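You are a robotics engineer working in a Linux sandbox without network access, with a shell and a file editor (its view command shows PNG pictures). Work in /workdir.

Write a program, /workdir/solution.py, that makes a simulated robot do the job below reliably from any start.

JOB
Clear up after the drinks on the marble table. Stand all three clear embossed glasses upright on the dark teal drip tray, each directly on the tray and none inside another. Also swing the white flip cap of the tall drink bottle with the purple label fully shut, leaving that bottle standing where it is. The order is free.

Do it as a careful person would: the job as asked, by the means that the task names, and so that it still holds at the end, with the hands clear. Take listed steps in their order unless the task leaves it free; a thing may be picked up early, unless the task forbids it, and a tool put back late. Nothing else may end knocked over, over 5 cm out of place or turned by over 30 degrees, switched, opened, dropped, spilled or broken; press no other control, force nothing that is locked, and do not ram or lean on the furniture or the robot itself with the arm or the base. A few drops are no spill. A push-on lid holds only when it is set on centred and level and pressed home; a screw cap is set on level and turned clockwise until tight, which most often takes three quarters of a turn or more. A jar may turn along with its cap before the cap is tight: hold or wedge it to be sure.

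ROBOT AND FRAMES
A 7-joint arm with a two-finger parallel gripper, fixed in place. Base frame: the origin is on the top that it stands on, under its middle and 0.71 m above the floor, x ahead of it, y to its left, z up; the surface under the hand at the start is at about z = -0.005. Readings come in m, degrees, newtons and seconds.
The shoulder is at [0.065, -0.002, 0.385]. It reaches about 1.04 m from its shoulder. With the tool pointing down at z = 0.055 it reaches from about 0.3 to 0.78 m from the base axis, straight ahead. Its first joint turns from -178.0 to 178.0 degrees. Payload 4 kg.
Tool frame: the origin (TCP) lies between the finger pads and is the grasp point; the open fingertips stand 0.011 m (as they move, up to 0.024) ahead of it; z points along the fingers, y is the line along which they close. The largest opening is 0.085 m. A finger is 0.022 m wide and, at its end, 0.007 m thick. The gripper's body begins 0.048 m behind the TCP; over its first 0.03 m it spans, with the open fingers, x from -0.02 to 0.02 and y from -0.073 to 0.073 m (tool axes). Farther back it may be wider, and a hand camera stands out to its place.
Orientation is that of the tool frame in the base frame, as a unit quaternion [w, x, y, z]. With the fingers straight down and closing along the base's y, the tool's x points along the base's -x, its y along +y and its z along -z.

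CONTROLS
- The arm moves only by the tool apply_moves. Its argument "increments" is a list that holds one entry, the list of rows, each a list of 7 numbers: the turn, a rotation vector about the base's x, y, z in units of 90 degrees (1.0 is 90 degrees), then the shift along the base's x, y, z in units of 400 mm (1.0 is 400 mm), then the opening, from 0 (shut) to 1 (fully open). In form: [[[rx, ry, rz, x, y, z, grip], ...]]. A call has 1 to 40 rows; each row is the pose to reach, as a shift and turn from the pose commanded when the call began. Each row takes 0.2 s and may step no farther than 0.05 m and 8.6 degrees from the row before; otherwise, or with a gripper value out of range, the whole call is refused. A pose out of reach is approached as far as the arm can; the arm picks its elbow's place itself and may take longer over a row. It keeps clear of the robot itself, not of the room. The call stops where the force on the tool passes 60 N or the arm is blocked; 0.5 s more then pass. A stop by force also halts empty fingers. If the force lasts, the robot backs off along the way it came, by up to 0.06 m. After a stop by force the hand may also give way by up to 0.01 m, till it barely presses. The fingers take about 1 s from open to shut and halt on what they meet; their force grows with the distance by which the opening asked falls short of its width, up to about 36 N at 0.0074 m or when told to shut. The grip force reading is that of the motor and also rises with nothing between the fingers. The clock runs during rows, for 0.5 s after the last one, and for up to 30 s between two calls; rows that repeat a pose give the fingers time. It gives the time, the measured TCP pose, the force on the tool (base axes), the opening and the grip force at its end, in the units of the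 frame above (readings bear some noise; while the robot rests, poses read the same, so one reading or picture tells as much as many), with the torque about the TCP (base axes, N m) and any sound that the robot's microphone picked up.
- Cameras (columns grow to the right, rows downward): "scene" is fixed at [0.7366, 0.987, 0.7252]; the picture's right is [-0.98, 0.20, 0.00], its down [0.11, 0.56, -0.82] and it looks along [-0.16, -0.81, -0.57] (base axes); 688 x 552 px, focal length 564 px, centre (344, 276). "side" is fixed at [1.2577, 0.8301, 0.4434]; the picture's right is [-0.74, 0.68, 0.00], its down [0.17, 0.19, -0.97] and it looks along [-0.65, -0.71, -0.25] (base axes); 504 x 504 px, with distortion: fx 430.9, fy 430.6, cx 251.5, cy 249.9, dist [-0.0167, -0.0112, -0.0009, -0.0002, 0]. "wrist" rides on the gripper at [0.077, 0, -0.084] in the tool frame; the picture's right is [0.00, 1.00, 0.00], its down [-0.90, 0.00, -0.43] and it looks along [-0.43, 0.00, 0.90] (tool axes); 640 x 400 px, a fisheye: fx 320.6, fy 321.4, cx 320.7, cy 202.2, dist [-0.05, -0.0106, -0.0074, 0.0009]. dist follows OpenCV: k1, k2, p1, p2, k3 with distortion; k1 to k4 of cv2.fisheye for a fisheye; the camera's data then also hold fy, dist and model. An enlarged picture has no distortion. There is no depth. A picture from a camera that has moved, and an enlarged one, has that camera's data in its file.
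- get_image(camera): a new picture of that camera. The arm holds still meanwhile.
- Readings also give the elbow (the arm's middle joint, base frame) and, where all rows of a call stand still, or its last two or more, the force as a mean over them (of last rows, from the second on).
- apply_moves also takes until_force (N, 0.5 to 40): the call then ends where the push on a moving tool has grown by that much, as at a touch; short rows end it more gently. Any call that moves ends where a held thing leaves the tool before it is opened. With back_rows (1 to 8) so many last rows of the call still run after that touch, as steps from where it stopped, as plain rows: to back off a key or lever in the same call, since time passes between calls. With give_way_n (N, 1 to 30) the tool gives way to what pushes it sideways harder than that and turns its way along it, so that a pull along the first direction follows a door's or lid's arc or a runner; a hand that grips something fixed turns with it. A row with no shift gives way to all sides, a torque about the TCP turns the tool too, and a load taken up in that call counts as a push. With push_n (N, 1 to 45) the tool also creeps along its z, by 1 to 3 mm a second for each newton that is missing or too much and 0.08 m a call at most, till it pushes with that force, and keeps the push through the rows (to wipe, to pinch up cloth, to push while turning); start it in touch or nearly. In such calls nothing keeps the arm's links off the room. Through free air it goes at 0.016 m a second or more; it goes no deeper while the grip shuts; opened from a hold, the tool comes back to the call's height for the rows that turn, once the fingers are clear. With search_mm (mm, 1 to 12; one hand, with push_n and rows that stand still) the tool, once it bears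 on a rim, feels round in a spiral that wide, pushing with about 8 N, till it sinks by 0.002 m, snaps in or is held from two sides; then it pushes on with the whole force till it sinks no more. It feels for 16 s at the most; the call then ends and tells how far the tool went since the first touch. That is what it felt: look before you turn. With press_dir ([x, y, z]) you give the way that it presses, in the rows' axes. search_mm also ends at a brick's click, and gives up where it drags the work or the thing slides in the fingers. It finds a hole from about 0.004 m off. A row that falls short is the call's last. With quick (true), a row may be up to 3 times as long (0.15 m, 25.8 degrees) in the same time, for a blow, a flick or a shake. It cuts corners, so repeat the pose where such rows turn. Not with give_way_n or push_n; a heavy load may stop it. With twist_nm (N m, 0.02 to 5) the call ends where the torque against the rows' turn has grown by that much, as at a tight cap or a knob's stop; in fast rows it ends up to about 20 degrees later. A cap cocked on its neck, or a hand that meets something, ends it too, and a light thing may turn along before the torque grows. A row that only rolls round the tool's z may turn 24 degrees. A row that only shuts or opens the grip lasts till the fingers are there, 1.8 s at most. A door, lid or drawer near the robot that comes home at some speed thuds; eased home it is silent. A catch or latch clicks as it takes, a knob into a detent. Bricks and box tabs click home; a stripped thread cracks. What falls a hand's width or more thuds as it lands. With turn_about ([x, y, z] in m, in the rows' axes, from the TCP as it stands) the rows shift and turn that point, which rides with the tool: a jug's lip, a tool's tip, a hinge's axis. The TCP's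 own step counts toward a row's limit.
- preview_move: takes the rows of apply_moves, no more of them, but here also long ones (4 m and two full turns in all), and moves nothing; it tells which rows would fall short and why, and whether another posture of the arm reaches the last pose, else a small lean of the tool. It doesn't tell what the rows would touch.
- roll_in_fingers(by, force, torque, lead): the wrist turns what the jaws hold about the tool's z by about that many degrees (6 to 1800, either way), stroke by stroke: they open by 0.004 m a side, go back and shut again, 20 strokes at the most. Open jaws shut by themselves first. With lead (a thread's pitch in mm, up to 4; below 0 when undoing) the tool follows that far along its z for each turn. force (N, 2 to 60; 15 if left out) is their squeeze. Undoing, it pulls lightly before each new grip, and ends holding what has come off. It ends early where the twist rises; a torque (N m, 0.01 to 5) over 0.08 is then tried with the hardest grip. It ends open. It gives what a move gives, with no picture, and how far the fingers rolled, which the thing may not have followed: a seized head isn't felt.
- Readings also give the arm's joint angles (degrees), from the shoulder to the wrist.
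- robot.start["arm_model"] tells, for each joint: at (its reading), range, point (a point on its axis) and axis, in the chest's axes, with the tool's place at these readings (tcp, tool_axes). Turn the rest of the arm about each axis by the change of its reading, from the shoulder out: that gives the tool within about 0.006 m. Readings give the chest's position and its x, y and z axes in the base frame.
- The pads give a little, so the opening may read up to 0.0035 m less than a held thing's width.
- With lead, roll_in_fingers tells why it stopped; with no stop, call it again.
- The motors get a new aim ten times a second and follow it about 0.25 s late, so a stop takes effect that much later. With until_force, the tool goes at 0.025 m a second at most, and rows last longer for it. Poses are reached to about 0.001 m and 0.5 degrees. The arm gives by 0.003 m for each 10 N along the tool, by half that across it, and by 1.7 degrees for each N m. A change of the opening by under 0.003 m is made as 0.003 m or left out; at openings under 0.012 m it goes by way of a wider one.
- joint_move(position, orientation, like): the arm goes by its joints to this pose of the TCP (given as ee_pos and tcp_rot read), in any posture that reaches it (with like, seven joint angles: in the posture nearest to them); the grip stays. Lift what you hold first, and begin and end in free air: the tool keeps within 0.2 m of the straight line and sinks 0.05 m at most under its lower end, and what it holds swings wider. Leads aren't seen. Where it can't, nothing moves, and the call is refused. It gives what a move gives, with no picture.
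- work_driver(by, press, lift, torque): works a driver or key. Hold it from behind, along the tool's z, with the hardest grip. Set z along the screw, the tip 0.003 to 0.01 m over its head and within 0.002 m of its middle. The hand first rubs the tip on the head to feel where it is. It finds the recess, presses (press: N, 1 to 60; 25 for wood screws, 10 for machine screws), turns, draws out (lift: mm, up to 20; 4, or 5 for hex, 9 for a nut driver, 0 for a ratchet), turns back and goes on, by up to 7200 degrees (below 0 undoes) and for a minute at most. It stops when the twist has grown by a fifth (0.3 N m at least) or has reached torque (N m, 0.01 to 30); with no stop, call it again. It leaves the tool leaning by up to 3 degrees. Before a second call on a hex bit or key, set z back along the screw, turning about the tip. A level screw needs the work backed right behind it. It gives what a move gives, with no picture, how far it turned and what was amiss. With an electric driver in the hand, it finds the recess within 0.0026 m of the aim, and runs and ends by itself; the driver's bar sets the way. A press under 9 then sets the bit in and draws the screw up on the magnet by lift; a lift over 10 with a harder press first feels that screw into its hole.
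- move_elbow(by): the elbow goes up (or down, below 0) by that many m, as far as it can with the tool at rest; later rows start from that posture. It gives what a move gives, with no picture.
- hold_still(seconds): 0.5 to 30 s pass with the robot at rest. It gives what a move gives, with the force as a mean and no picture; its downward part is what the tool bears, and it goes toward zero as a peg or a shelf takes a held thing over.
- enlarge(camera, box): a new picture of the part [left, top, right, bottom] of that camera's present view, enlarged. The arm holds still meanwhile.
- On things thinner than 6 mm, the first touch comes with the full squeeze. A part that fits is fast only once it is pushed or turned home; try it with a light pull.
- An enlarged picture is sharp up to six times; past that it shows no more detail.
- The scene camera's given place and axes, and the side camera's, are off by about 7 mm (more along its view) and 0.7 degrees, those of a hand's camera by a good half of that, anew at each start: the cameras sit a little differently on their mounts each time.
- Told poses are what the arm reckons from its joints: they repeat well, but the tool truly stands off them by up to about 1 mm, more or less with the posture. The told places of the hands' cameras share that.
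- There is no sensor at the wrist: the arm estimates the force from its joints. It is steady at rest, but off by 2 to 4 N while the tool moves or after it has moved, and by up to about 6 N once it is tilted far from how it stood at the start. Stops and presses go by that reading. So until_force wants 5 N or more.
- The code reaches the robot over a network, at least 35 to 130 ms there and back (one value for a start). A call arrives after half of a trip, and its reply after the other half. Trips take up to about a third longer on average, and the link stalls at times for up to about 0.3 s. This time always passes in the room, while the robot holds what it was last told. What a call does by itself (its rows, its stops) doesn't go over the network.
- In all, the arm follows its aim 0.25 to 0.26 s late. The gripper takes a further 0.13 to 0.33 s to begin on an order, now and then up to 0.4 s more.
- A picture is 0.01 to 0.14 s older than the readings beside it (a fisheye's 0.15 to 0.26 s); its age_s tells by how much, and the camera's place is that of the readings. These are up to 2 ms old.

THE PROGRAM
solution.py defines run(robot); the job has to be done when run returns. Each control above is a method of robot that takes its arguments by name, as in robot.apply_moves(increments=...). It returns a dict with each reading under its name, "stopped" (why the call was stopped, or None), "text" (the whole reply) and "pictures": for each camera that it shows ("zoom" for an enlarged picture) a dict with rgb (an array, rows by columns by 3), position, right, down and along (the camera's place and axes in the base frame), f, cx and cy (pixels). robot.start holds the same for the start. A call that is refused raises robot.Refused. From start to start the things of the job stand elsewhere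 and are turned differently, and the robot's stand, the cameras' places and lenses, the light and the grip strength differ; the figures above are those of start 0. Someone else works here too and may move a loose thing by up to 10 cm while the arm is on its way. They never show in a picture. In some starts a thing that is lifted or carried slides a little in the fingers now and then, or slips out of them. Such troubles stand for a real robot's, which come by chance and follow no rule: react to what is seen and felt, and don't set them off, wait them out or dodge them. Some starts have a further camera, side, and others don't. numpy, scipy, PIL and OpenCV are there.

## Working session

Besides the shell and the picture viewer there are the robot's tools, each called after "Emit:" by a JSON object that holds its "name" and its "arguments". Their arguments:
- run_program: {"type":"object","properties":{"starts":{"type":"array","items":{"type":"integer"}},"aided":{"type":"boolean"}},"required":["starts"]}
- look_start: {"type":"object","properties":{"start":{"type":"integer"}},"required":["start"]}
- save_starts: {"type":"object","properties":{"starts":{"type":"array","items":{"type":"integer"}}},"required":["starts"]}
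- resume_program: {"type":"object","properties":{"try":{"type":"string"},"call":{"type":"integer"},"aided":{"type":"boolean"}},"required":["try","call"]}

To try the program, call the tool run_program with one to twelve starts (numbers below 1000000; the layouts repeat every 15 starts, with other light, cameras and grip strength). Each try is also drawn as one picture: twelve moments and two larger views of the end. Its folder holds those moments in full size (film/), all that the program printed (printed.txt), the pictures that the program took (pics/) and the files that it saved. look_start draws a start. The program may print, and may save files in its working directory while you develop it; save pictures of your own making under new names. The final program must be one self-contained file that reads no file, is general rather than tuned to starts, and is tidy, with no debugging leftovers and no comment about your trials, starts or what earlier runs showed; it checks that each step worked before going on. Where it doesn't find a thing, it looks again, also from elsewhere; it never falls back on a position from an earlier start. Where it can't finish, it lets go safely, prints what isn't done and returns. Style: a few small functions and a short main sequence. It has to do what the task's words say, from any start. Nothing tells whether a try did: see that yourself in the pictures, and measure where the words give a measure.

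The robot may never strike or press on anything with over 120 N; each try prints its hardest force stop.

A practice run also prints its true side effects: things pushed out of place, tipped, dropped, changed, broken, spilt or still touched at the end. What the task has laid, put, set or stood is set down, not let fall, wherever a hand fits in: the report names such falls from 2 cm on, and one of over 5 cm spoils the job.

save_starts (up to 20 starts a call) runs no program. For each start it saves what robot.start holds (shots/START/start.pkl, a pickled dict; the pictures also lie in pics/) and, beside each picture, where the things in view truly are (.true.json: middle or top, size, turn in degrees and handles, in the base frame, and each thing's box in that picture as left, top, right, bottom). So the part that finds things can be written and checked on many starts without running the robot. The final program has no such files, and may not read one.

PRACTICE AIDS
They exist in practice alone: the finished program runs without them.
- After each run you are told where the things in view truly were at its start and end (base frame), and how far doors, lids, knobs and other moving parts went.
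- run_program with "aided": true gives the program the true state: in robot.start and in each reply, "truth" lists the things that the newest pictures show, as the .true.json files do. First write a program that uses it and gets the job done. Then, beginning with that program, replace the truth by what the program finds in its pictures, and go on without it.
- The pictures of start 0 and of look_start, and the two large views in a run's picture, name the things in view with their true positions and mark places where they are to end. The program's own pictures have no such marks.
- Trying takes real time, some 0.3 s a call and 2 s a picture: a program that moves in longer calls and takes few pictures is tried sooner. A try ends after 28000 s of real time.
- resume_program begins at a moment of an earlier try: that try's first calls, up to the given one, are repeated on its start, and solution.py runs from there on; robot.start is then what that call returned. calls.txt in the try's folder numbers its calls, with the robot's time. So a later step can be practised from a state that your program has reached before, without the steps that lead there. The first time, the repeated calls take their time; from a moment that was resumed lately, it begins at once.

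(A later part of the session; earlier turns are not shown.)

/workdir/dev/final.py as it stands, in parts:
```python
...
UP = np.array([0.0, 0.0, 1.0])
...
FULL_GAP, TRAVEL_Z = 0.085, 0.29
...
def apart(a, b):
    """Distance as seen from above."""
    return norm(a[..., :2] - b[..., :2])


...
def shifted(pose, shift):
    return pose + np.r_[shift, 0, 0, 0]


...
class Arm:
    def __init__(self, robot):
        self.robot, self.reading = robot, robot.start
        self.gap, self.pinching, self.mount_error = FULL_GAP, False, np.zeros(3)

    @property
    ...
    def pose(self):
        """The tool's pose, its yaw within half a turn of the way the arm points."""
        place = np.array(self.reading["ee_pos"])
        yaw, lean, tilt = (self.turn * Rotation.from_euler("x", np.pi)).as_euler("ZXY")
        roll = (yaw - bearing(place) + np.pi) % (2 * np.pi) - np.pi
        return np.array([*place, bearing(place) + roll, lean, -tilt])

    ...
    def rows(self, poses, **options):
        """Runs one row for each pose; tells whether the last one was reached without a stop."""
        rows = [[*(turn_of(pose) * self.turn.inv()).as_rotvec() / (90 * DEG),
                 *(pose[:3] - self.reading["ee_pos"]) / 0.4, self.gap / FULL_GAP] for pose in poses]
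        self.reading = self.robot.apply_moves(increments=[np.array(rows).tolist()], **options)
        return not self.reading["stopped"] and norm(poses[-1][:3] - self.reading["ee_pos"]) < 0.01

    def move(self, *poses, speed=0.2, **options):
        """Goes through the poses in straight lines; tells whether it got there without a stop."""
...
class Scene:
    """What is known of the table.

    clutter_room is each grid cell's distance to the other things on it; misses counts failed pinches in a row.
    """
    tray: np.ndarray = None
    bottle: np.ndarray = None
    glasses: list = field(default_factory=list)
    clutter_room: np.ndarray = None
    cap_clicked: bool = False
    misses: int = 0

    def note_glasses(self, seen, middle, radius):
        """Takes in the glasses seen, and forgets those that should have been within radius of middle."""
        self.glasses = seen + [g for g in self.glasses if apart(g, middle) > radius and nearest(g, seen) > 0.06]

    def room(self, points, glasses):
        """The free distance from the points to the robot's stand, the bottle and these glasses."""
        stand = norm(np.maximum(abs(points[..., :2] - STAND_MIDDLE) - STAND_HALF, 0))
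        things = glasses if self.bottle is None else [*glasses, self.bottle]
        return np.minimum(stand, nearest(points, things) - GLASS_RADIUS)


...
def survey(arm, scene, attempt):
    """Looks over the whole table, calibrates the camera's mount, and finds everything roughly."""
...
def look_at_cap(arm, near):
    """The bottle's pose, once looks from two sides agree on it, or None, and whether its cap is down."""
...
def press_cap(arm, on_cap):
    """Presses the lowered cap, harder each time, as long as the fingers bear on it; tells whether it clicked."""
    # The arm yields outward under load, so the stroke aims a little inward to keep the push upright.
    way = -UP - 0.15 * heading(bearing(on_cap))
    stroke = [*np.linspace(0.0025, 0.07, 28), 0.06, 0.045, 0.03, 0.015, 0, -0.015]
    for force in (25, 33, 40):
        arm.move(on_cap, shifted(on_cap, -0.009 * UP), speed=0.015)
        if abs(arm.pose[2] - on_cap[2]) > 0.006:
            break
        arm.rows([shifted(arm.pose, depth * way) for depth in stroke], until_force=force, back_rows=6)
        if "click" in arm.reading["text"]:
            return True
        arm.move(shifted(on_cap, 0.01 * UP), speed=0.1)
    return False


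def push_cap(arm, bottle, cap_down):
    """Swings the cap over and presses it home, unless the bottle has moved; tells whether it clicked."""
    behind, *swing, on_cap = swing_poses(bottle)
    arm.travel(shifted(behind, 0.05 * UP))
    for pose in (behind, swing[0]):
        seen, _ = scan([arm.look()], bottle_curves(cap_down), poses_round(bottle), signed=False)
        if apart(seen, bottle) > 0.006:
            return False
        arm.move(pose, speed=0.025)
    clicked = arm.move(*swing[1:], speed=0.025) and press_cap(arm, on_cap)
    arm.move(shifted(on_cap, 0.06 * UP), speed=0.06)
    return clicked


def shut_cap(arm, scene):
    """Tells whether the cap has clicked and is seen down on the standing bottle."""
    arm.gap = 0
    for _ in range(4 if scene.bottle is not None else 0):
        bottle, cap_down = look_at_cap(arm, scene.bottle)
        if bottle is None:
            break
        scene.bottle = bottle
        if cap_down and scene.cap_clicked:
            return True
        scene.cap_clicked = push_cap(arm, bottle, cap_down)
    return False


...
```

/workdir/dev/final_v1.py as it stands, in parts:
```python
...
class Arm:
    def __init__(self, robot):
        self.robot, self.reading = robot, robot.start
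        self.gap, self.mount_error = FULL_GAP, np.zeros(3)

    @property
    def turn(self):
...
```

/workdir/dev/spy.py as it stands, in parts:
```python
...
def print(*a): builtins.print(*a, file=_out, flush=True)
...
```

View /workdir/runs/023_start1061/film.png

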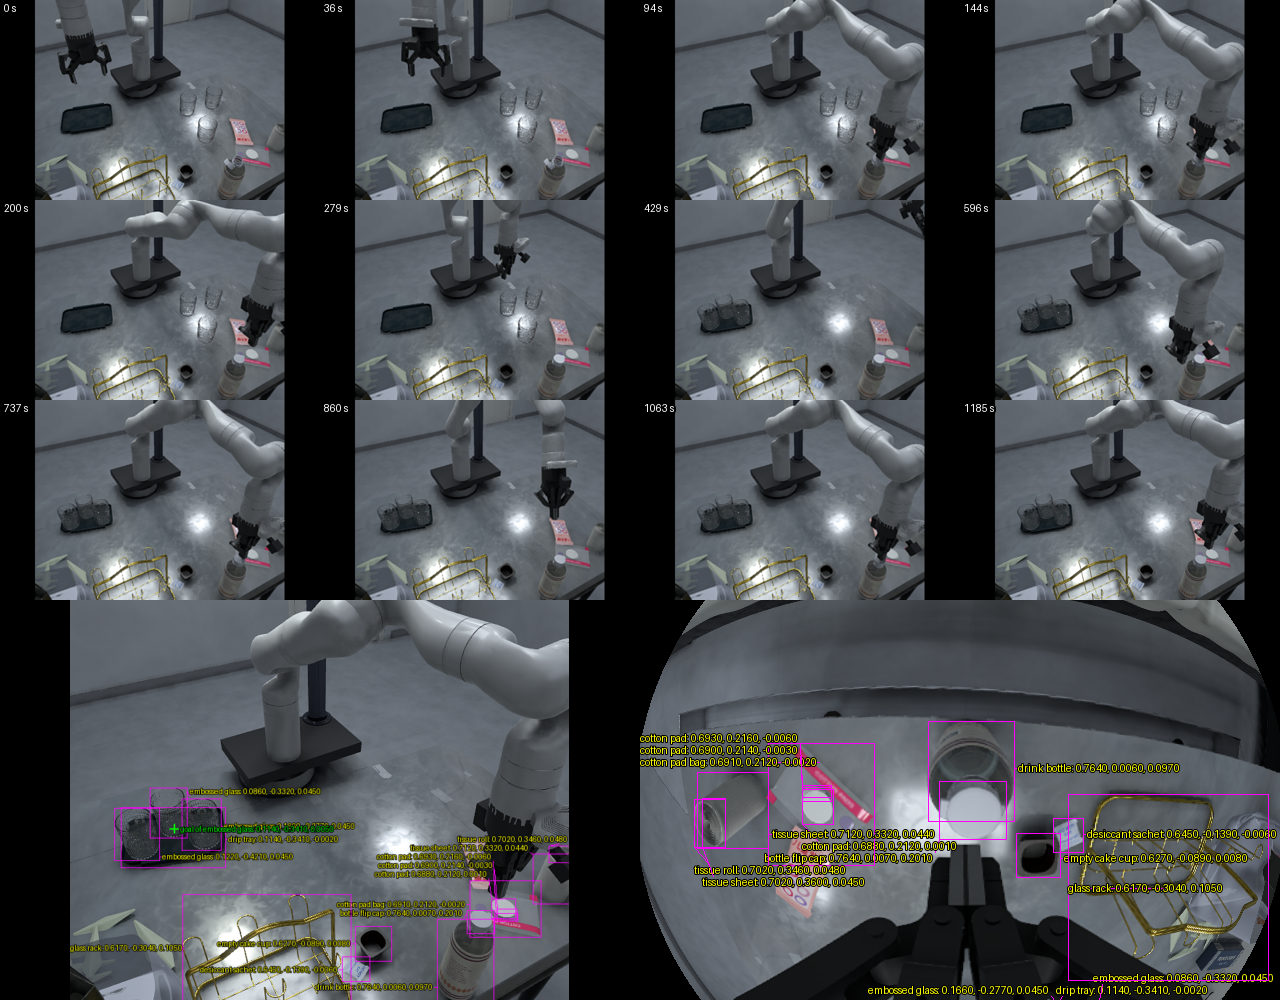

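```bash
cd /workdir; cat dev/spy.py dev/tail.py dev/att.py; grep -h -B3 -A1 -i click runs/021_start*/trace.txt | cut -c1-330 | head -60
```

```text
import pickle, builtins
_out = open('trace.txt', 'w')
def print(*a): builtins.print(*a, file=_out, flush=True)
class Spy:
    """dev: logs every call with the truth"""
    def __init__(s, robot):
        s.r = robot; s.start = robot.start; s.Refused = robot.Refused; s.tag = ''; s.log = [('start', robot.start)]
        s.state = {}; s.note('start', robot.start)
    def note(s, name, r):
        extra = [l[:110] for l in r['text'].split('\n') if not l.startswith(('chest', 'elbow', 'joint', 'tcp_rot', 'torque', 'finger_gap', 'grip_force', 'time_s', 'ee_pos', 'wrist_f', 'mean f'))]
        ch = []
        if r.get('truth'):
            s.truth = r['truth']; k = 0
            for t in s.truth:
                if t['name'] == 'embossed glass': key = 'g%d' % k; k += 1; v = (*t['centre'], t['tilt'])
                elif t['name'] == 'drip tray': key = 'tray'; v = (*t['centre'], t['yaw'])
                elif t['name'] == 'bottle flip cap': key = 'cap'; v = (*t['pivot'], t['now'])
                else: continue
                if s.state.get(key) != v: ch.append(f'{key}{list(v)}')
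                s.state[key] = v
        if name in ('get_image', 'enlarge'):
            s.log.append((s.tag, {**s.last, **r}))
            if ch: print('   pic', s.tag, *ch)
        else:
            s.last = r
            print('  ', r['time_s'], r['ee_pos'], 'F', r['wrist_force'], 'gap', r['finger_gap'], [round(q) for q in r['joint angles']], *ch, *extra)
        return r
    def __getattr__(s, name):
        return lambda **kw: s.note(name, getattr(s.r, name)(**kw))
    def save(s):
        out = []
        for tag, r in s.log:
            r = dict(r); r['pictures'] = {c: {**{k: v for k, v in p.items() if k in ('position','right','down','along','f','fy','cx','cy','dist','model')}, 'png': cv2.imencode('.png', p['rgb'])[1]} for c, p in r['pictures'].items()}
            out.append((tag, r))
        pickle.dump(out, open('log.pkl', 'wb'))

import sys as _sys, time as _time
np.set_printoptions(precision=3, suppress=True, linewidth=200)
_S = {}
def _T(n): return [t for t in getattr(_S['spy'], 'truth', []) if t['name'] == n]
def _wrap(name, show):
    f = globals()[name]
    def g(*a, **k):
        t = _time.process_time(); r = f(*a, **k); print('>', name, show(r, a), '%.1fs' % (_time.process_time() - t)); return r
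    globals()[name] = g
def _tagged(name):
    f = globals()[name]
    def g(*a, **k):
        print('==', name); _S['spy'].tag = name; return f(*a, **k)
    globals()[name] = g
def _glasses(r, a):
    out = []
    for g in r:
        sc = max(rim_map(v, plane(g + GLASS_HEIGHT * UP, 0.06, a[3]), a[3]).max() for v in a[0])
        d = [(g[:2] - t['centre'][:2]) * 1000 for t in _T('embossed glass')]
        out.append(f"{g[:2]} s={sc:.2f} e={min(norm(np.array(d))) if d else -1:.1f}")
    return ' | '.join(out)
_wrap('find_glasses', _glasses)
for _n in ('find_mount_error', 'find_bottle', 'measure_bottle', 'plan_move', 'fit', 'scan'): _wrap(_n, lambda r, a: r)
_wrap('measure_tray', lambda r, a: (r, [(r[:3] - [*t['centre'][:2], t['foot_top_z'][0]]) * 1000 for t in _T('drip tray') if r is not None]))
_wrap('carry_route', lambda r, a: (r[0], r[-1], round(norm(np.diff(r, axis=0)).sum(), 3)))
for _n in ('survey', 'look_at_tray', 'look_for_glass', 'look_at_cap', 'push_cap', 'press_cap', 'pinch_glass', 'tray_has_moved', 'let_go'): _tagged(_n)
_run = run
def run(robot):
    spy = _S['spy'] = Spy(robot)
    try: _run(spy); print('RETURNED')
    finally: spy.save()

_sv = survey
def survey(arm, scene, attempt):
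    k = (attempt + 1 + int(arm.robot.start['ee_pos'][0] * 1e4) % 3) % 4
    print('== a%d' % k); return _sv(arm, scene, k)
   103.3 [0.9771, 0.0092, 0.2437] F [-2.3, 0.5, 1.1] gap 0.0 [12, 72, 35, 32, -30, 37, -5] cap[0.973, -0.006, 0.196, 17.9]
== press_cap
   105.1 [0.9803, 0.0161, 0.2379] F [-1.7, 0.5, 7.0] gap 0.0 [12, 72, 35, 33, -30, 35, -5] cap[0.973, -0.005, 0.196, 5.2]
   111.1 [0.9954, 0.0184, 0.319] F [-1.5, 1.1, 0.5] gap 0.0 [10, 70, 36, 23, -28, 42, -9] cap[0.973, -0.006, 0.196, -0.0] a touch in row 18; it went on from row 29 heard: click
   112.4 [0.9802, 0.0147, 0.2993] F [0.4, 0.2, 1.8] gap 0.0 [10, 70, 35, 25, -27, 45, -8]
--
   105.7 [0.9677, -0.0595, 0.2467] F [2.4, -0.6, -0.6] gap 0.0 [5, 70, 19, 34, -2, 36, -24] cap[0.963, -0.073, 0.2, 17.6]
== press_cap
   107.5 [0.9743, -0.0541, 0.2415] F [0.3, -1.9, 6.2] gap 0.0 [6, 71, 20, 31, -1, 36, -25] cap[0.964, -0.073, 0.2, 5.2]
   113.5 [0.9887, -0.0532, 0.3217] F [0.6, -1.1, -1.4] gap 0.0 [4, 70, 19, 21, -1, 44, -24] cap[0.963, -0.073, 0.2, -0.0] a touch in row 18; it went on from row 29 heard: click
   114.9 [0.9723, -0.0538, 0.303] F [1.1, -1.3, -0.4] gap 0.0 [5, 68, 19, 25, -1, 45, -22]
--
   108.6 [0.9778, -0.0908, 0.2431] F [2.9, 2.3, -0.2] gap 0.0 [0, 71, 19, 32, -18, 34, -1] cap[0.973, -0.105, 0.196, 15.1]
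== press_cap
   110.3 [0.9835, -0.0844, 0.2385] F [0.3, 0.9, 5.8] gap 0.0 [1, 72, 20, 30, -18, 34, -2] cap[0.976, -0.103, 0.196, 5.4]
   116.2 [0.9985, -0.085, 0.3198] F [1.4, 1.9, -3.1] gap 0.0 [-1, 71, 21, 19, -16, 43, -5] cap[0.973, -0.105, 0.196, -0.0] a touch in row 18; it went on from row 29 heard: click
   117.5 [0.9822, -0.0843, 0.2978] F [3.6, 2.3, -1.4] gap 0.0 [0, 70, 20, 24, -16, 43, -4]
--
   113.0 [0.6474, 0.032, 0.2446] F [-0.1, -0.8, -0.4] gap 0.0 [-7, 47, -20, 67, 16, 68, 25] cap[0.66, 0.018, 0.198, 16.4]
== press_cap
   115.0 [0.6437, 0.0354, 0.2384] F [-1.1, -1.8, 13.1] gap 0.0 [-6, 47, -20, 70, 16, 66, 24] cap[0.66, 0.018, 0.198, 5.2]
   119.2 [0.6564, 0.0373, 0.3209] F [-0.8, -0.4, -1.3] gap 0.0 [-5, 45, -20, 57, 14, 80, 26] cap[0.66, 0.018, 0.198, -0.0] a touch in row 9; it went on from row 29 heard: click
   120.4 [0.6426, 0.0351, 0.2987] F [-0.2, -0.3, -0.2] gap 0.0 [-6, 44, -20, 64, 14, 75, 25]
--
   103.7 [0.7433, 0.5789, 0.2413] F [-1.6, -3.2, -1.0] gap 0.0 [46, 69, 11, 32, -2, 41, -14] cap[0.748, 0.563, 0.193, 16.6]
== press_cap
   105.5 [0.7421, 0.5868, 0.236] F [-1.1, -4.3, 4.8] gap 0.0 [46, 69, 12, 32, -2, 39, -15] cap[0.749, 0.566, 0.194, 5.4]
   111.3 [0.7529, 0.5977, 0.3165] F [-1.0, -2.8, -2.4] gap 0.0 [45, 69, 12, 21, -2, 48, -15] cap[0.748, 0.563, 0.193, -0.0] a touch in row 17; it went on from row 29 heard: click
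   113.3 [0.7422, 0.5852, 0.2962] F [-1.2, -1.6, -0.4] gap 0.0 [46, 67, 11, 25, -1, 48, -14]
--
   96.4 [0.7564, 0.0902, 0.2451] F [1.1, 0.4, 1.9] gap 0.0 [3, 62, -18, 36, 17, 79, -11] cap[0.756, 0.072, 0.199, 16.1]
== press_cap
   98.2 [0.7587, 0.0981, 0.2397] F [-1.8, -0.4, 10.9] gap 0.0 [3, 61, -18, 38, 17, 77, -12] cap[0.758, 0.073, 0.199, 4.1]
   102.7 [0.771, 0.1003, 0.3217] F [0.7, -0.1, -0.3] gap 0.0 [7, 66, -16, 11, 16, 98, -7] cap[0.757, 0.072, 0.199, -0.0] a touch in row 11; it went on from row 29 heard: click
   103.9 [0.7572, 0.0967, 0.3008] F [0.0, -0.6, 0.9] gap 0.0 [4, 60, -17, 28, 16, 87, -10]
--
   99.7 [0.7595, 0.0027, 0.2458] F [1.5, -0.2, -0.6] gap 0.0 [-3, 60, -12, 39, 10, 77, -4] cap[0.758, -0.016, 0.199, 16.1]
== press_cap
   101.5 [0.7617, 0.0086, 0.2404] F [1.3, -0.9, 9.2] gap 0.0 [-3, 60, -12, 39, 10, 76, -4] cap[0.76, -0.015, 0.199, 4.3]
   106.7 [0.7747, 0.0107, 0.3234] F [2.6, 2.4, 0.4] gap 0.0 [0, 65, -10, 13, 10, 97, -2] cap[0.758, -0.016, 0.199, -0.0] a touch in row 11; it went on from row 29 heard: click
   108.6 [0.7604, 0.0098, 0.3004] F [1.6, -0.8, 0.8] gap 0.0 [-2, 59, -11, 31, 10, 86, -3]
--
   101.8 [0.6634, -0.3735, 0.2438] F [0.5, 0.9, 1.1] gap 0.0 [-36, 63, -17, 34, 17, 80, -15] cap[0.65, -0.386, 0.198, 14.3]
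== press_cap
   103.5 [0.6683, -0.3694, 0.2392] F [-2.3, 1.1, 10.8] gap 0.0 [-36, 63, -17, 34, 17, 79, -16] cap[0.652, -0.386, 0.198, 3.8]
   108.5 [0.6773, -0.3753, 0.3214] F [1.0, 0.5, 0.0] gap 0.0 [-31, 70, -13, 2, 14, 103, -11] cap[0.65, -0.386, 0.198, -0.0] a touch in row 12; it went on from row 29 heard: click
   109.8 [0.6688, -0.3697, 0.2996] F [0.3, -1.3, -0.6] gap 0.0 [-33, 64, -14, 21, 14, 92, -13]
--
   104.1 [0.9619, -0.0716, 0.2461] F [-0.9, -2.5, 0.1] gap 0.0 [9, 71, 30, 33, -9, 38, -28] cap[0.957, -0.089, 0.2, 19.5]
== press_cap
   105.9 [0.9664, -0.0656, 0.239] F [-1.1, -2.4, 6.5] gap 0.0 [9, 72, 30, 31, -9, 38, -29] cap[0.958, -0.088, 0.2, 5.6]
   111.7 [0.9825, -0.0646, 0.3188] F [0.5, -1.7, 0.8] gap 0.0 [6, 71, 30, 20, -8, 47, -29] cap[0.957, -0.089, 0.2, -0.0] a touch in row 18; it went on from row 29 heard: click
   112.8 [0.965, -0.0657, 0.301] F [0.5, -1.0, 0.4] gap 0.0 [8, 69, 29, 26, -8, 46, -28]
--
   104.7 [0.8369, -0.2078, 0.2457] F [0.1, -0.6, -0.5] gap 0.0 [-10, 64, 1, 35, 13, 60, -34] cap[0.825, -0.222, 0.197, 17.3]
== press_cap
   106.5 [0.8441, -0.2037, 0.2403] F [-1.0, -0.2, 7.5] gap 0.0 [-10, 64, 1, 34, 13, 59, -34] cap[0.827, -0.222, 0.197, 5.4]
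   111.9 [0.859, -0.2064, 0.321] F [0.9, -0.2, 0.9] gap 0.0 [-10, 65, 1, 18, 12, 72, -31] cap[0.825, -0.222, 0.197, -0.0] a touch in row 15; it went on from row 29 heard: click
   113.1 [0.8419, -0.2028, 0.3015] F [1.1, -2.0, -1.0] gap 0.0 [-10, 64, 1, 24, 12, 71, -32]
```

```bash
cd /workdir; cp dev/final.py dev/final_v1.py; cat dev/final.py dev/spy.py dev/tail.py > solution.py; cat >> solution.py <<'E'

def _run(robot):
    arm, scene = Arm(robot), Scene()
    survey(arm, scene, 0)
    arm.gap = 0
    bottle, down = look_at_cap(arm, scene.bottle)
    print(push_cap(arm, bottle, down))
    bottle, down = look_at_cap(arm, bottle)
E
```

```text
(no output)
```

Emit:
{"name": "run_program", "arguments": {"starts": [1061], "aided": true}}

```text
start 1061: the program ran to its end; ended at 107 s after 76 calls; force stops 0; side effects: none; picture: runs/024_start1061/film.png
truly, at the start (base frame, m): embossed glass middle [0.327, 0.124, 0.042], turned -68.0 degrees; drip tray middle [0.114, -0.341, -0.002], turned 73.0 degrees; embossed glass middle [0.512, 0.099, 0.042], turned 125.0 degrees; embossed glass middle [0.35, 0.271, 0.042], turned -115.0 degrees; bottle flip cap middle [0.757, -0.036, 0.2], turned to 128.0 degrees (shut 0.0, open 150.0); tea box flap middle [0.574, -0.56, 0.268], turned to 79.9 degrees (shut 0.0, open 160.0); glass rack middle [0.617, -0.304, 0.105], turned -92.0 degrees; folded paper middle [0.396, -0.467, -0.004], its own corners [[0.318, -0.491, -0.01], [0.425, -0.487, -0.01], [0.412, -0.436, -0.01], [0.316, -0.486, -0.01]], 100% lying open
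truly, at the end (base frame, m): embossed glass middle [0.327, 0.124, 0.042], turned -68.0 degrees; drip tray middle [0.114, -0.341, -0.002], turned 73.0 degrees; embossed glass middle [0.512, 0.099, 0.042], turned 125.0 degrees; embossed glass middle [0.35, 0.271, 0.042], turned -115.0 degrees; bottle flip cap middle [0.759, 0.005, 0.201], turned to -0.0 degrees (shut 0.0, open 150.0); drink bottle middle [0.759, 0.004, 0.097], turned -92.0 degrees; empty cake cup middle [0.627, -0.089, 0.008], turned -87.0 degrees; desiccant sachet middle [0.645, -0.139, -0.006]; glass rack middle [0.617, -0.304, 0.105], turned -92.0 degrees; cotton pad middle [0.688, 0.212, 0.001], turned -136.0 degrees; cotton pad bag middle [0.691, 0.212, -0.002]; cotton pad middle [0.69, 0.214, -0.003], turned -136.0 degrees; cotton pad middle [0.693, 0.216, -0.006], turned -136.0 degrees; hair tie packet middle [0.568, 0.268, -0.002]
truly, parts that move: bottle flip cap turns from 0 (shut) to 150 (open) degrees: 128 at the start, -0 to 128 on the way, -0 at the end; tea box flap turns from 0 (shut) to 160 (open) degrees: 79.9 at the start, 79.9 to 79.9 on the way, 79.9 at the end
```

```bash
cd /workdir; sed -n '/look_at_cap/,$p' runs/024_start1061/trace.txt | cut -c1-260
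```

```text
== look_at_cap
   73.7 [0.655, 0.0519, 0.3121] F [0.4, -0.2, -0.7] gap 0.0 [24, 28, 12, 99, 34, 29, -66]
   74.8 [0.655, 0.052, 0.3121] F [0.4, -0.2, -0.8] gap 0.0 [24, 28, 12, 99, 34, 29, -66]
> scan (array([ 0.756,  0.006, -0.005,  0.   ]), np.float32(1.63433)) 0.0s
> scan (array([ 0.753,  0.009, -0.005,  0.   ]), np.float32(0.8460552)) 0.0s
> scan (array([ 0.756,  0.006, -0.005,  4.677]), np.float32(1.822103)) 0.0s
> fit (array([ 0.759,  0.004, -0.011,  4.671]), np.float32(1.6169572)) 0.1s
> measure_bottle (array([ 0.759,  0.004, -0.011,  4.671]), np.False_) 0.1s
   77.5 [0.6556, -0.0429, 0.3117] F [0.2, -0.8, -1.4] gap 0.0 [-49, 41, -56, 97, 29, 29, 13]
   78.7 [0.6555, -0.0429, 0.3109] F [0.5, -0.6, -0.8] gap 0.0 [-49, 41, -56, 97, 29, 28, 13]
> scan (array([ 0.756,  0.003, -0.005,  0.   ]), np.float32(1.7878547)) 0.0s
> scan (array([ 0.752,  0.001, -0.005,  0.   ]), np.float32(0.8162233)) 0.0s
> scan (array([ 0.756,  0.003, -0.005,  4.677]), np.float32(1.850831)) 0.0s
> fit (array([ 0.758,  0.004, -0.009,  4.67 ]), np.float32(1.5760837)) 0.1s
> measure_bottle (array([ 0.758,  0.004, -0.009,  4.67 ]), np.False_) 0.1s
== push_cap
   81.3 [0.7512, -0.0741, 0.2622] F [-0.9, 0.0, 1.0] gap 0.0 [-15, 61, -32, 38, 28, 80, -4]
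   82.4 [0.7512, -0.0742, 0.2625] F [-0.8, -1.2, 1.2] gap 0.0 [-15, 61, -32, 38, 28, 80, -4]
> scan (array([ 0.757,  0.005, -0.01 ,  4.67 ]), np.float32(1.5834407)) 0.1s
   85.4 [0.7521, -0.074, 0.2123] F [-0.9, 0.4, 0.6] gap 0.0 [-16, 63, -31, 43, 29, 74, -5]
   86.5 [0.752, -0.0739, 0.2126] F [-0.8, 0.3, 0.5] gap 0.0 [-16, 63, -31, 43, 29, 74, -5]
> scan (array([ 0.757,  0.005, -0.01 ,  4.67 ]), np.float32(1.5365442)) 0.1s
   88.2 [0.7521, -0.0632, 0.2233] F [0.2, -0.9, 1.3] gap 0.0 [-15, 62, -31, 43, 28, 75, -6] cap[0.758, -0.014, 0.191, 127.6]
   91.9 [0.7596, 0.0031, 0.2371] F [-0.4, 0.1, 0.4] gap 0.0 [-9, 63, -32, 38, 29, 79, -11] cap[0.758, -0.015, 0.191, 15.0]
== press_cap
   93.7 [0.7627, 0.0101, 0.232] F [-1.2, -0.3, 8.5] gap 0.0 [-8, 63, -32, 40, 29, 77, -12] cap[0.76, -0.015, 0.191, 3.4]
   98.2 [0.7752, 0.0099, 0.3148] F [-0.2, 0.2, -0.7] gap 0.0 [-2, 66, -29, 15, 28, 96, -5] cap[0.758, -0.015, 0.191, -0.0] a touch in row 11; it went on from row 29 heard: click
   99.7 [0.7607, 0.0097, 0.2931] F [-0.1, -1.4, 0.4] gap 0.0 [-6, 61, -30, 30, 27, 87, -8]
True
== look_at_cap
   101.7 [0.6586, 0.0495, 0.3061] F [0.6, 1.3, -1.0] gap 0.0 [17, 29, 2, 98, 42, 32, -73]
   102.8 [0.6591, 0.05, 0.3057] F [-0.4, 0.8, 0.4] gap 0.0 [17, 29, 2, 98, 42, 32, -73]
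> scan (array([ 0.767,  0.   , -0.01 ,  4.67 ]), np.float32(0.59013766)) 0.0s
> scan (array([ 0.758,  0.005, -0.01 ,  4.67 ]), np.float32(1.6713653)) 0.0s
> fit (array([ 0.758,  0.005, -0.01 ,  4.67 ]), np.float32(1.3850234)) 0.0s
> measure_bottle (array([ 0.758,  0.005, -0.01 ,  4.67 ]), np.True_) 0.1s
   105.5 [0.6586, -0.0436, 0.3068] F [0.3, -1.3, -0.7] gap 0.0 [-51, 44, -60, 97, 38, 29, 7]
   106.6 [0.6586, -0.0432, 0.3063] F [0.3, -1.6, -0.4] gap 0.0 [-51, 44, -60, 97, 38, 29, 6]
> scan (array([ 0.767,  0.008, -0.01 ,  4.67 ]), np.float32(0.6020646)) 0.0s
> scan (array([ 0.758,  0.004, -0.01 ,  4.67 ]), np.float32(1.6775945)) 0.0s
> fit (array([ 0.758,  0.004, -0.01 ,  4.67 ]), np.float32(1.4277036)) 0.0s
> measure_bottle (array([ 0.758,  0.004, -0.01 ,  4.67 ]), np.True_) 0.1s
RETURNED
```

```bash
cd /workdir; cat > solution.py <<'E'
def run(robot):
    r = robot.start
    print([l for l in r['text'].split('\n') if not l.startswith(('chest','elbow','joint'))])
    print([(t['name'], t.get('now'), t.get('pivot')) for t in r.get('truth', []) if 'cap' in t['name']])
E
```

```text
(no output)
```

Emit:
{"name": "resume_program", "arguments": {"try": "023_start1061", "call": 66, "aided": true}}

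```text
start 1061: the program ran to its end; ended at 96 s after 0 calls; force stops 0; side effects: bottle cap is still touched; picture: runs/025_start1061/film.png
truly, at the start (base frame, m): embossed glass middle [0.327, 0.124, 0.042], turned -68.0 degrees; drip tray middle [0.114, -0.341, -0.002], turned 73.0 degrees; embossed glass middle [0.512, 0.099, 0.042], turned 125.0 degrees; embossed glass middle [0.35, 0.271, 0.042], turned -115.0 degrees; bottle flip cap middle [0.757, -0.036, 0.2], turned to 128.0 degrees (shut 0.0, open 150.0); tea box flap middle [0.574, -0.56, 0.268], turned to 79.9 degrees (shut 0.0, open 160.0); glass rack middle [0.617, -0.304, 0.105], turned -92.0 degrees; folded paper middle [0.396, -0.467, -0.004], its own corners [[0.318, -0.491, -0.01], [0.425, -0.487, -0.01], [0.412, -0.436, -0.01], [0.316, -0.486, -0.01]], 100% lying open
truly, at the end (base frame, m): embossed glass middle [0.327, 0.124, 0.042], turned -68.0 degrees; drip tray middle [0.114, -0.341, -0.002], turned 73.0 degrees; embossed glass middle [0.512, 0.099, 0.042], turned 125.0 degrees; embossed glass middle [0.35, 0.271, 0.042], turned -115.0 degrees; bottle flip cap middle [0.761, 0.006, 0.202], turned to -0.0 degrees (shut 0.0, open 150.0); drink bottle middle [0.76, 0.005, 0.097], turned -92.0 degrees; empty cake cup middle [0.627, -0.089, 0.008], turned -87.0 degrees; desiccant sachet middle [0.645, -0.139, -0.006]; cotton pad middle [0.688, 0.212, 0.001], turned -136.0 degrees; cotton pad bag middle [0.691, 0.212, -0.002]; cotton pad middle [0.69, 0.214, -0.003], turned -136.0 degrees; cotton pad middle [0.693, 0.216, -0.006], turned -136.0 degrees; tissue sheet middle [0.712, 0.332, 0.044], its own corners [[0.728, 0.376, -0.01], [0.726, 0.376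, 0.098], [0.669, 0.334, 0.098], [0.671, 0.334, -0.01]], 6% lying open; tissue roll middle [0.702, 0.346, 0.048], turned -92.0 degrees; glass rack middle [0.617, -0.304, 0.105], turned -92.0 degrees; hair tie packet middle [0.568, 0.268, -0.002]
truly, parts that move: bottle flip cap turns from 0 (shut) to 150 (open) degrees: 128 at the start, -0 to 128 on the way, -0 at the end; tea box flap turns from 0 (shut) to 160 (open) degrees: 79.9 at the start, 79.9 to 79.9 on the way, 79.9 at the end
['time_s: 96.0', 'ee_pos: [0.7622, 0.0107, 0.2303]', 'tcp_rot: [-0.002, 0.999, 0.004, 0.048]', 'wrist_force: [-1.5, -0.8, 9.6]', 'torque: [0.05, 0.04, 0.0]', 'finger_gap: 0.0', 'grip_force: 24.5', 'heard: click']
[('bottle flip cap', -0.0, [0.76, -0.014, 0.191])]
```

Emit:
{"name": "resume_program", "arguments": {"try": "023_start1061", "call": 67, "aided": true}}

```text
start 1061: the program ran to its end; ended at 101 s after 0 calls; force stops 0; side effects: none; picture: runs/026_start1061/film.png
truly, at the start (base frame, m): embossed glass middle [0.327, 0.124, 0.042], turned -68.0 degrees; drip tray middle [0.114, -0.341, -0.002], turned 73.0 degrees; embossed glass middle [0.512, 0.099, 0.042], turned 125.0 degrees; embossed glass middle [0.35, 0.271, 0.042], turned -115.0 degrees; bottle flip cap middle [0.757, -0.036, 0.2], turned to 128.0 degrees (shut 0.0, open 150.0); tea box flap middle [0.574, -0.56, 0.268], turned to 79.9 degrees (shut 0.0, open 160.0); glass rack middle [0.617, -0.304, 0.105], turned -92.0 degrees; folded paper middle [0.396, -0.467, -0.004], its own corners [[0.318, -0.491, -0.01], [0.425, -0.487, -0.01], [0.412, -0.436, -0.01], [0.316, -0.486, -0.01]], 100% lying open
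truly, at the end (base frame, m): embossed glass middle [0.327, 0.124, 0.042], turned -68.0 degrees; drip tray middle [0.114, -0.341, -0.002], turned 73.0 degrees; embossed glass middle [0.512, 0.099, 0.042], turned 125.0 degrees; embossed glass middle [0.35, 0.271, 0.042], turned -115.0 degrees; bottle flip cap middle [0.759, 0.005, 0.201], turned to -0.0 degrees (shut 0.0, open 150.0); drink bottle middle [0.759, 0.004, 0.097], turned -92.0 degrees; empty cake cup middle [0.627, -0.089, 0.008], turned -87.0 degrees; desiccant sachet middle [0.645, -0.139, -0.006]; cotton pad middle [0.688, 0.212, 0.001], turned -136.0 degrees; cotton pad bag middle [0.691, 0.212, -0.002]; cotton pad middle [0.69, 0.214, -0.003], turned -136.0 degrees; cotton pad middle [0.693, 0.216, -0.006], turned -136.0 degrees; tissue sheet middle [0.712, 0.332, 0.044], its own corners [[0.728, 0.376, -0.01], [0.726, 0.376, 0.098], [0.669, 0.334, 0.098], [0.671, 0.334, -0.01]], 6% lying open; tissue roll middle [0.702, 0.346, 0.048], turned -92.0 degrees; glass rack middle [0.617, -0.304, 0.105], turned -92.0 degrees; tissue sheet middle [0.702, 0.36, 0.045], its own corners [[0.671, 0.334, -0.01], [0.669, 0.334, 0.098], [0.732, 0.334, 0.1], [0.73, 0.33, -0.008]], 6% lying open
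truly, parts that move: bottle flip cap turns from 0 (shut) to 150 (open) degrees: 128 at the start, -0 to 128 on the way, -0 at the end; tea box flap turns from 0 (shut) to 160 (open) degrees: 79.9 at the start, 79.9 to 79.9 on the way, 79.9 at the end
['time_s: 100.5', 'ee_pos: [0.7745, 0.0102, 0.3138]', 'tcp_rot: [-0.003, 0.999, 0.004, 0.046]', 'wrist_force: [-0.3, 0.5, -0.9]', 'torque: [0.0, -0.07, 0.01]', 'finger_gap: 0.0', 'grip_force: 19.4', 'a touch in row 11; it went on from row 29']
[('bottle flip cap', -0.0, [0.758, -0.015, 0.191])]
```

```bash
cd /workdir; python3 - <<'E'
p='dev/final.py'; s=open(p).read()
def rep(a,b):
    global s
    assert s.count(a)==1,a
    s=s.replace(a,b)
rep("""        self.gap, self.pinching, self.mount_error = FULL_GAP, False, np.zeros(3)
""","""        self.gap, self.mount_error = FULL_GAP, np.zeros(3)
        self.pinching = self.heard_click = False
""")
rep("""tolist()], **options)
        return not self""","""tolist()], **options)
        self.heard_click |= "click" in self.reading["text"]
        return not self""")
rep("    cap_clicked: bool = False\n","")
rep('''"""Presses the lowered cap, harder each time, as long as the fingers bear on it; tells whether it clicked."""''',
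    '''"""Presses the lowered cap, harder each time, till it clicks or the fingers no longer bear on it."""''')
rep("""        if abs(arm.pose[2] - on_cap[2]) > 0.006:
            break
""","""        if arm.heard_click or abs(arm.pose[2] - on_cap[2]) > 0.006:
            return
""")
rep("""        if "click" in arm.reading["text"]:
            return True
        arm.move(shifted(on_cap, 0.01 * UP), speed=0.1)
    return False
""","""        if arm.heard_click:
            return
        arm.move(shifted(on_cap, 0.01 * UP), speed=0.1)
""")
rep('''unless the bottle has moved; tells whether it clicked."""''','''unless the bottle has moved."""''')
rep("""        if apart(seen, bottle) > 0.006:
            return False
""","""        if apart(seen, bottle) > 0.006:
            return
""")
rep("""    clicked = arm.move(*swing[1:], speed=0.025) and press_cap(arm, on_cap)
    arm.move(shifted(on_cap, 0.06 * UP), speed=0.06)
    return clicked
""","""    if arm.move(*swing[1:], speed=0.025):
        press_cap(arm, on_cap)
    arm.move(shifted(on_cap, 0.06 * UP), speed=0.06)
""")
rep("""        if cap_down and scene.cap_clicked:
            return True
        scene.cap_clicked = push_cap(arm, bottle, cap_down)
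""","""        if cap_down and arm.heard_click:
            return True
        arm.heard_click = False
        push_cap(arm, bottle, cap_down)
""")
open(p,'w').write(s)
E
sed -n '/^def press_cap/,/^# ---.*glasses/p' dev/final.py
# forced test: a deeper first touch makes the click come early
sed 's/shifted(on_cap, -0.009 \* UP)/shifted(on_cap, -0.015 * UP)/' dev/final.py | cat - dev/spy.py dev/tail.py > solution.py; cat >> solution.py <<'E'

def _run(robot):
    arm, scene = Arm(robot), Scene()
    survey(arm, scene, 0)
    print('RESULT', shut_cap(arm, scene))
E
```

```text
def press_cap(arm, on_cap):
    """Presses the lowered cap, harder each time, till it clicks or the fingers no longer bear on it."""
    # The arm yields outward under load, so the stroke aims a little inward to keep the push upright.
    way = -UP - 0.15 * heading(bearing(on_cap))
    stroke = [*np.linspace(0.0025, 0.07, 28), 0.06, 0.045, 0.03, 0.015, 0, -0.015]
    for force in (25, 33, 40):
        arm.move(on_cap, shifted(on_cap, -0.009 * UP), speed=0.015)
        if arm.heard_click or abs(arm.pose[2] - on_cap[2]) > 0.006:
            return
        arm.rows([shifted(arm.pose, depth * way) for depth in stroke], until_force=force, back_rows=6)
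        if arm.heard_click:
            return
        arm.move(shifted(on_cap, 0.01 * UP), speed=0.1)


def push_cap(arm, bottle, cap_down):
    """Swings the cap over and presses it home, unless the bottle has moved."""
    behind, *swing, on_cap = swing_poses(bottle)
    arm.travel(shifted(behind, 0.05 * UP))
    for pose in (behind, swing[0]):
        seen, _ = scan([arm.look()], bottle_curves(cap_down), poses_round(bottle), signed=False)
        if apart(seen, bottle) > 0.006:
            return
        arm.move(pose, speed=0.025)
    if arm.move(*swing[1:], speed=0.025):
        press_cap(arm, on_cap)
    arm.move(shifted(on_cap, 0.06 * UP), speed=0.06)


def shut_cap(arm, scene):
    """Tells whether the cap has clicked and is seen down on the standing bottle."""
    arm.gap = 0
    for _ in range(4 if scene.bottle is not None else 0):
        bottle, cap_down = look_at_cap(arm, scene.bottle)
        if bottle is None:
            break
        scene.bottle = bottle
        if cap_down and arm.heard_click:
            return True
        arm.heard_click = False
        push_cap(arm, bottle, cap_down)
    return False


# ---------------------------------------------------------------- the glasses
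```

Emit:
{"name": "run_program", "arguments": {"starts": [1061], "aided": true}}

```text
start 1061: the program ran to its end; ended at 104 s after 75 calls; force stops 0; side effects: none; picture: runs/027_start1061/film.png
truly, at the start (base frame, m): embossed glass middle [0.327, 0.124, 0.042], turned -68.0 degrees; drip tray middle [0.114, -0.341, -0.002], turned 73.0 degrees; embossed glass middle [0.512, 0.099, 0.042], turned 125.0 degrees; embossed glass middle [0.35, 0.271, 0.042], turned -115.0 degrees; bottle flip cap middle [0.757, -0.036, 0.2], turned to 128.0 degrees (shut 0.0, open 150.0); tea box flap middle [0.574, -0.56, 0.268], turned to 79.9 degrees (shut 0.0, open 160.0); glass rack middle [0.617, -0.304, 0.105], turned -92.0 degrees; folded paper middle [0.396, -0.467, -0.004], its own corners [[0.318, -0.491, -0.01], [0.425, -0.487, -0.01], [0.412, -0.436, -0.01], [0.316, -0.486, -0.01]], 100% lying open
truly, at the end (base frame, m): embossed glass middle [0.327, 0.124, 0.042], turned -68.0 degrees; drip tray middle [0.114, -0.341, -0.002], turned 73.0 degrees; embossed glass middle [0.512, 0.099, 0.042], turned 125.0 degrees; embossed glass middle [0.35, 0.271, 0.042], turned -115.0 degrees; bottle flip cap middle [0.759, 0.005, 0.201], turned to -0.0 degrees (shut 0.0, open 150.0); drink bottle middle [0.759, 0.004, 0.097], turned -92.0 degrees; empty cake cup middle [0.627, -0.089, 0.008], turned -87.0 degrees; desiccant sachet middle [0.645, -0.139, -0.006]; glass rack middle [0.617, -0.304, 0.105], turned -92.0 degrees; cotton pad middle [0.688, 0.212, 0.001], turned -136.0 degrees; cotton pad bag middle [0.691, 0.212, -0.002]; cotton pad middle [0.69, 0.214, -0.003], turned -136.0 degrees; cotton pad middle [0.693, 0.216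, -0.006], turned -136.0 degrees; hair tie packet middle [0.568, 0.268, -0.002]
truly, parts that move: bottle flip cap turns from 0 (shut) to 150 (open) degrees: 128 at the start, -0 to 128 on the way, -0 at the end; tea box flap turns from 0 (shut) to 160 (open) degrees: 79.9 at the start, 79.9 to 79.9 on the way, 79.9 at the end
```

```bash
cd /workdir; sed -n '/press_cap/,$p' runs/027_start1061/trace.txt | grep -v "^> \(scan\|fit\)" | cut -c1-260
```

```text
== press_cap
   94.6 [0.7622, 0.0099, 0.2305] F [-2.4, -1.0, 13.4] gap 0.0 [-8, 62, -29, 40, 27, 76, -11] cap[0.76, -0.015, 0.191, -0.0] heard: click
   96.4 [0.7588, 0.0106, 0.2799] F [-0.7, -0.5, 0.1] gap 0.0 [-6, 62, -29, 32, 26, 85, -8] cap[0.758, -0.015, 0.191, -0.0]
== look_at_cap
   98.5 [0.658, 0.049, 0.3073] F [1.2, -0.3, 0.2] gap 0.0 [18, 29, 4, 99, 42, 31, -72]
   99.7 [0.6581, 0.0491, 0.3065] F [0.9, -0.2, 0.4] gap 0.0 [18, 29, 4, 98, 42, 31, -72]
> measure_bottle (array([ 0.758,  0.005, -0.01 ,  4.669]), np.True_) 0.1s
   102.4 [0.6589, -0.0431, 0.3072] F [0.0, -1.6, -0.4] gap 0.0 [-51, 45, -61, 97, 38, 30, 6]
   103.5 [0.6589, -0.0429, 0.307] F [0.0, -1.7, -0.5] gap 0.0 [-51, 44, -61, 97, 38, 30, 6]
> measure_bottle (array([ 0.758,  0.004, -0.01 ,  4.669]), np.True_) 0.1s
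RESULT True
RETURNED
```

```bash
cd /workdir; cp dev/final.py solution.py; awk 'length>120' solution.py
```

```text
(no output)
```

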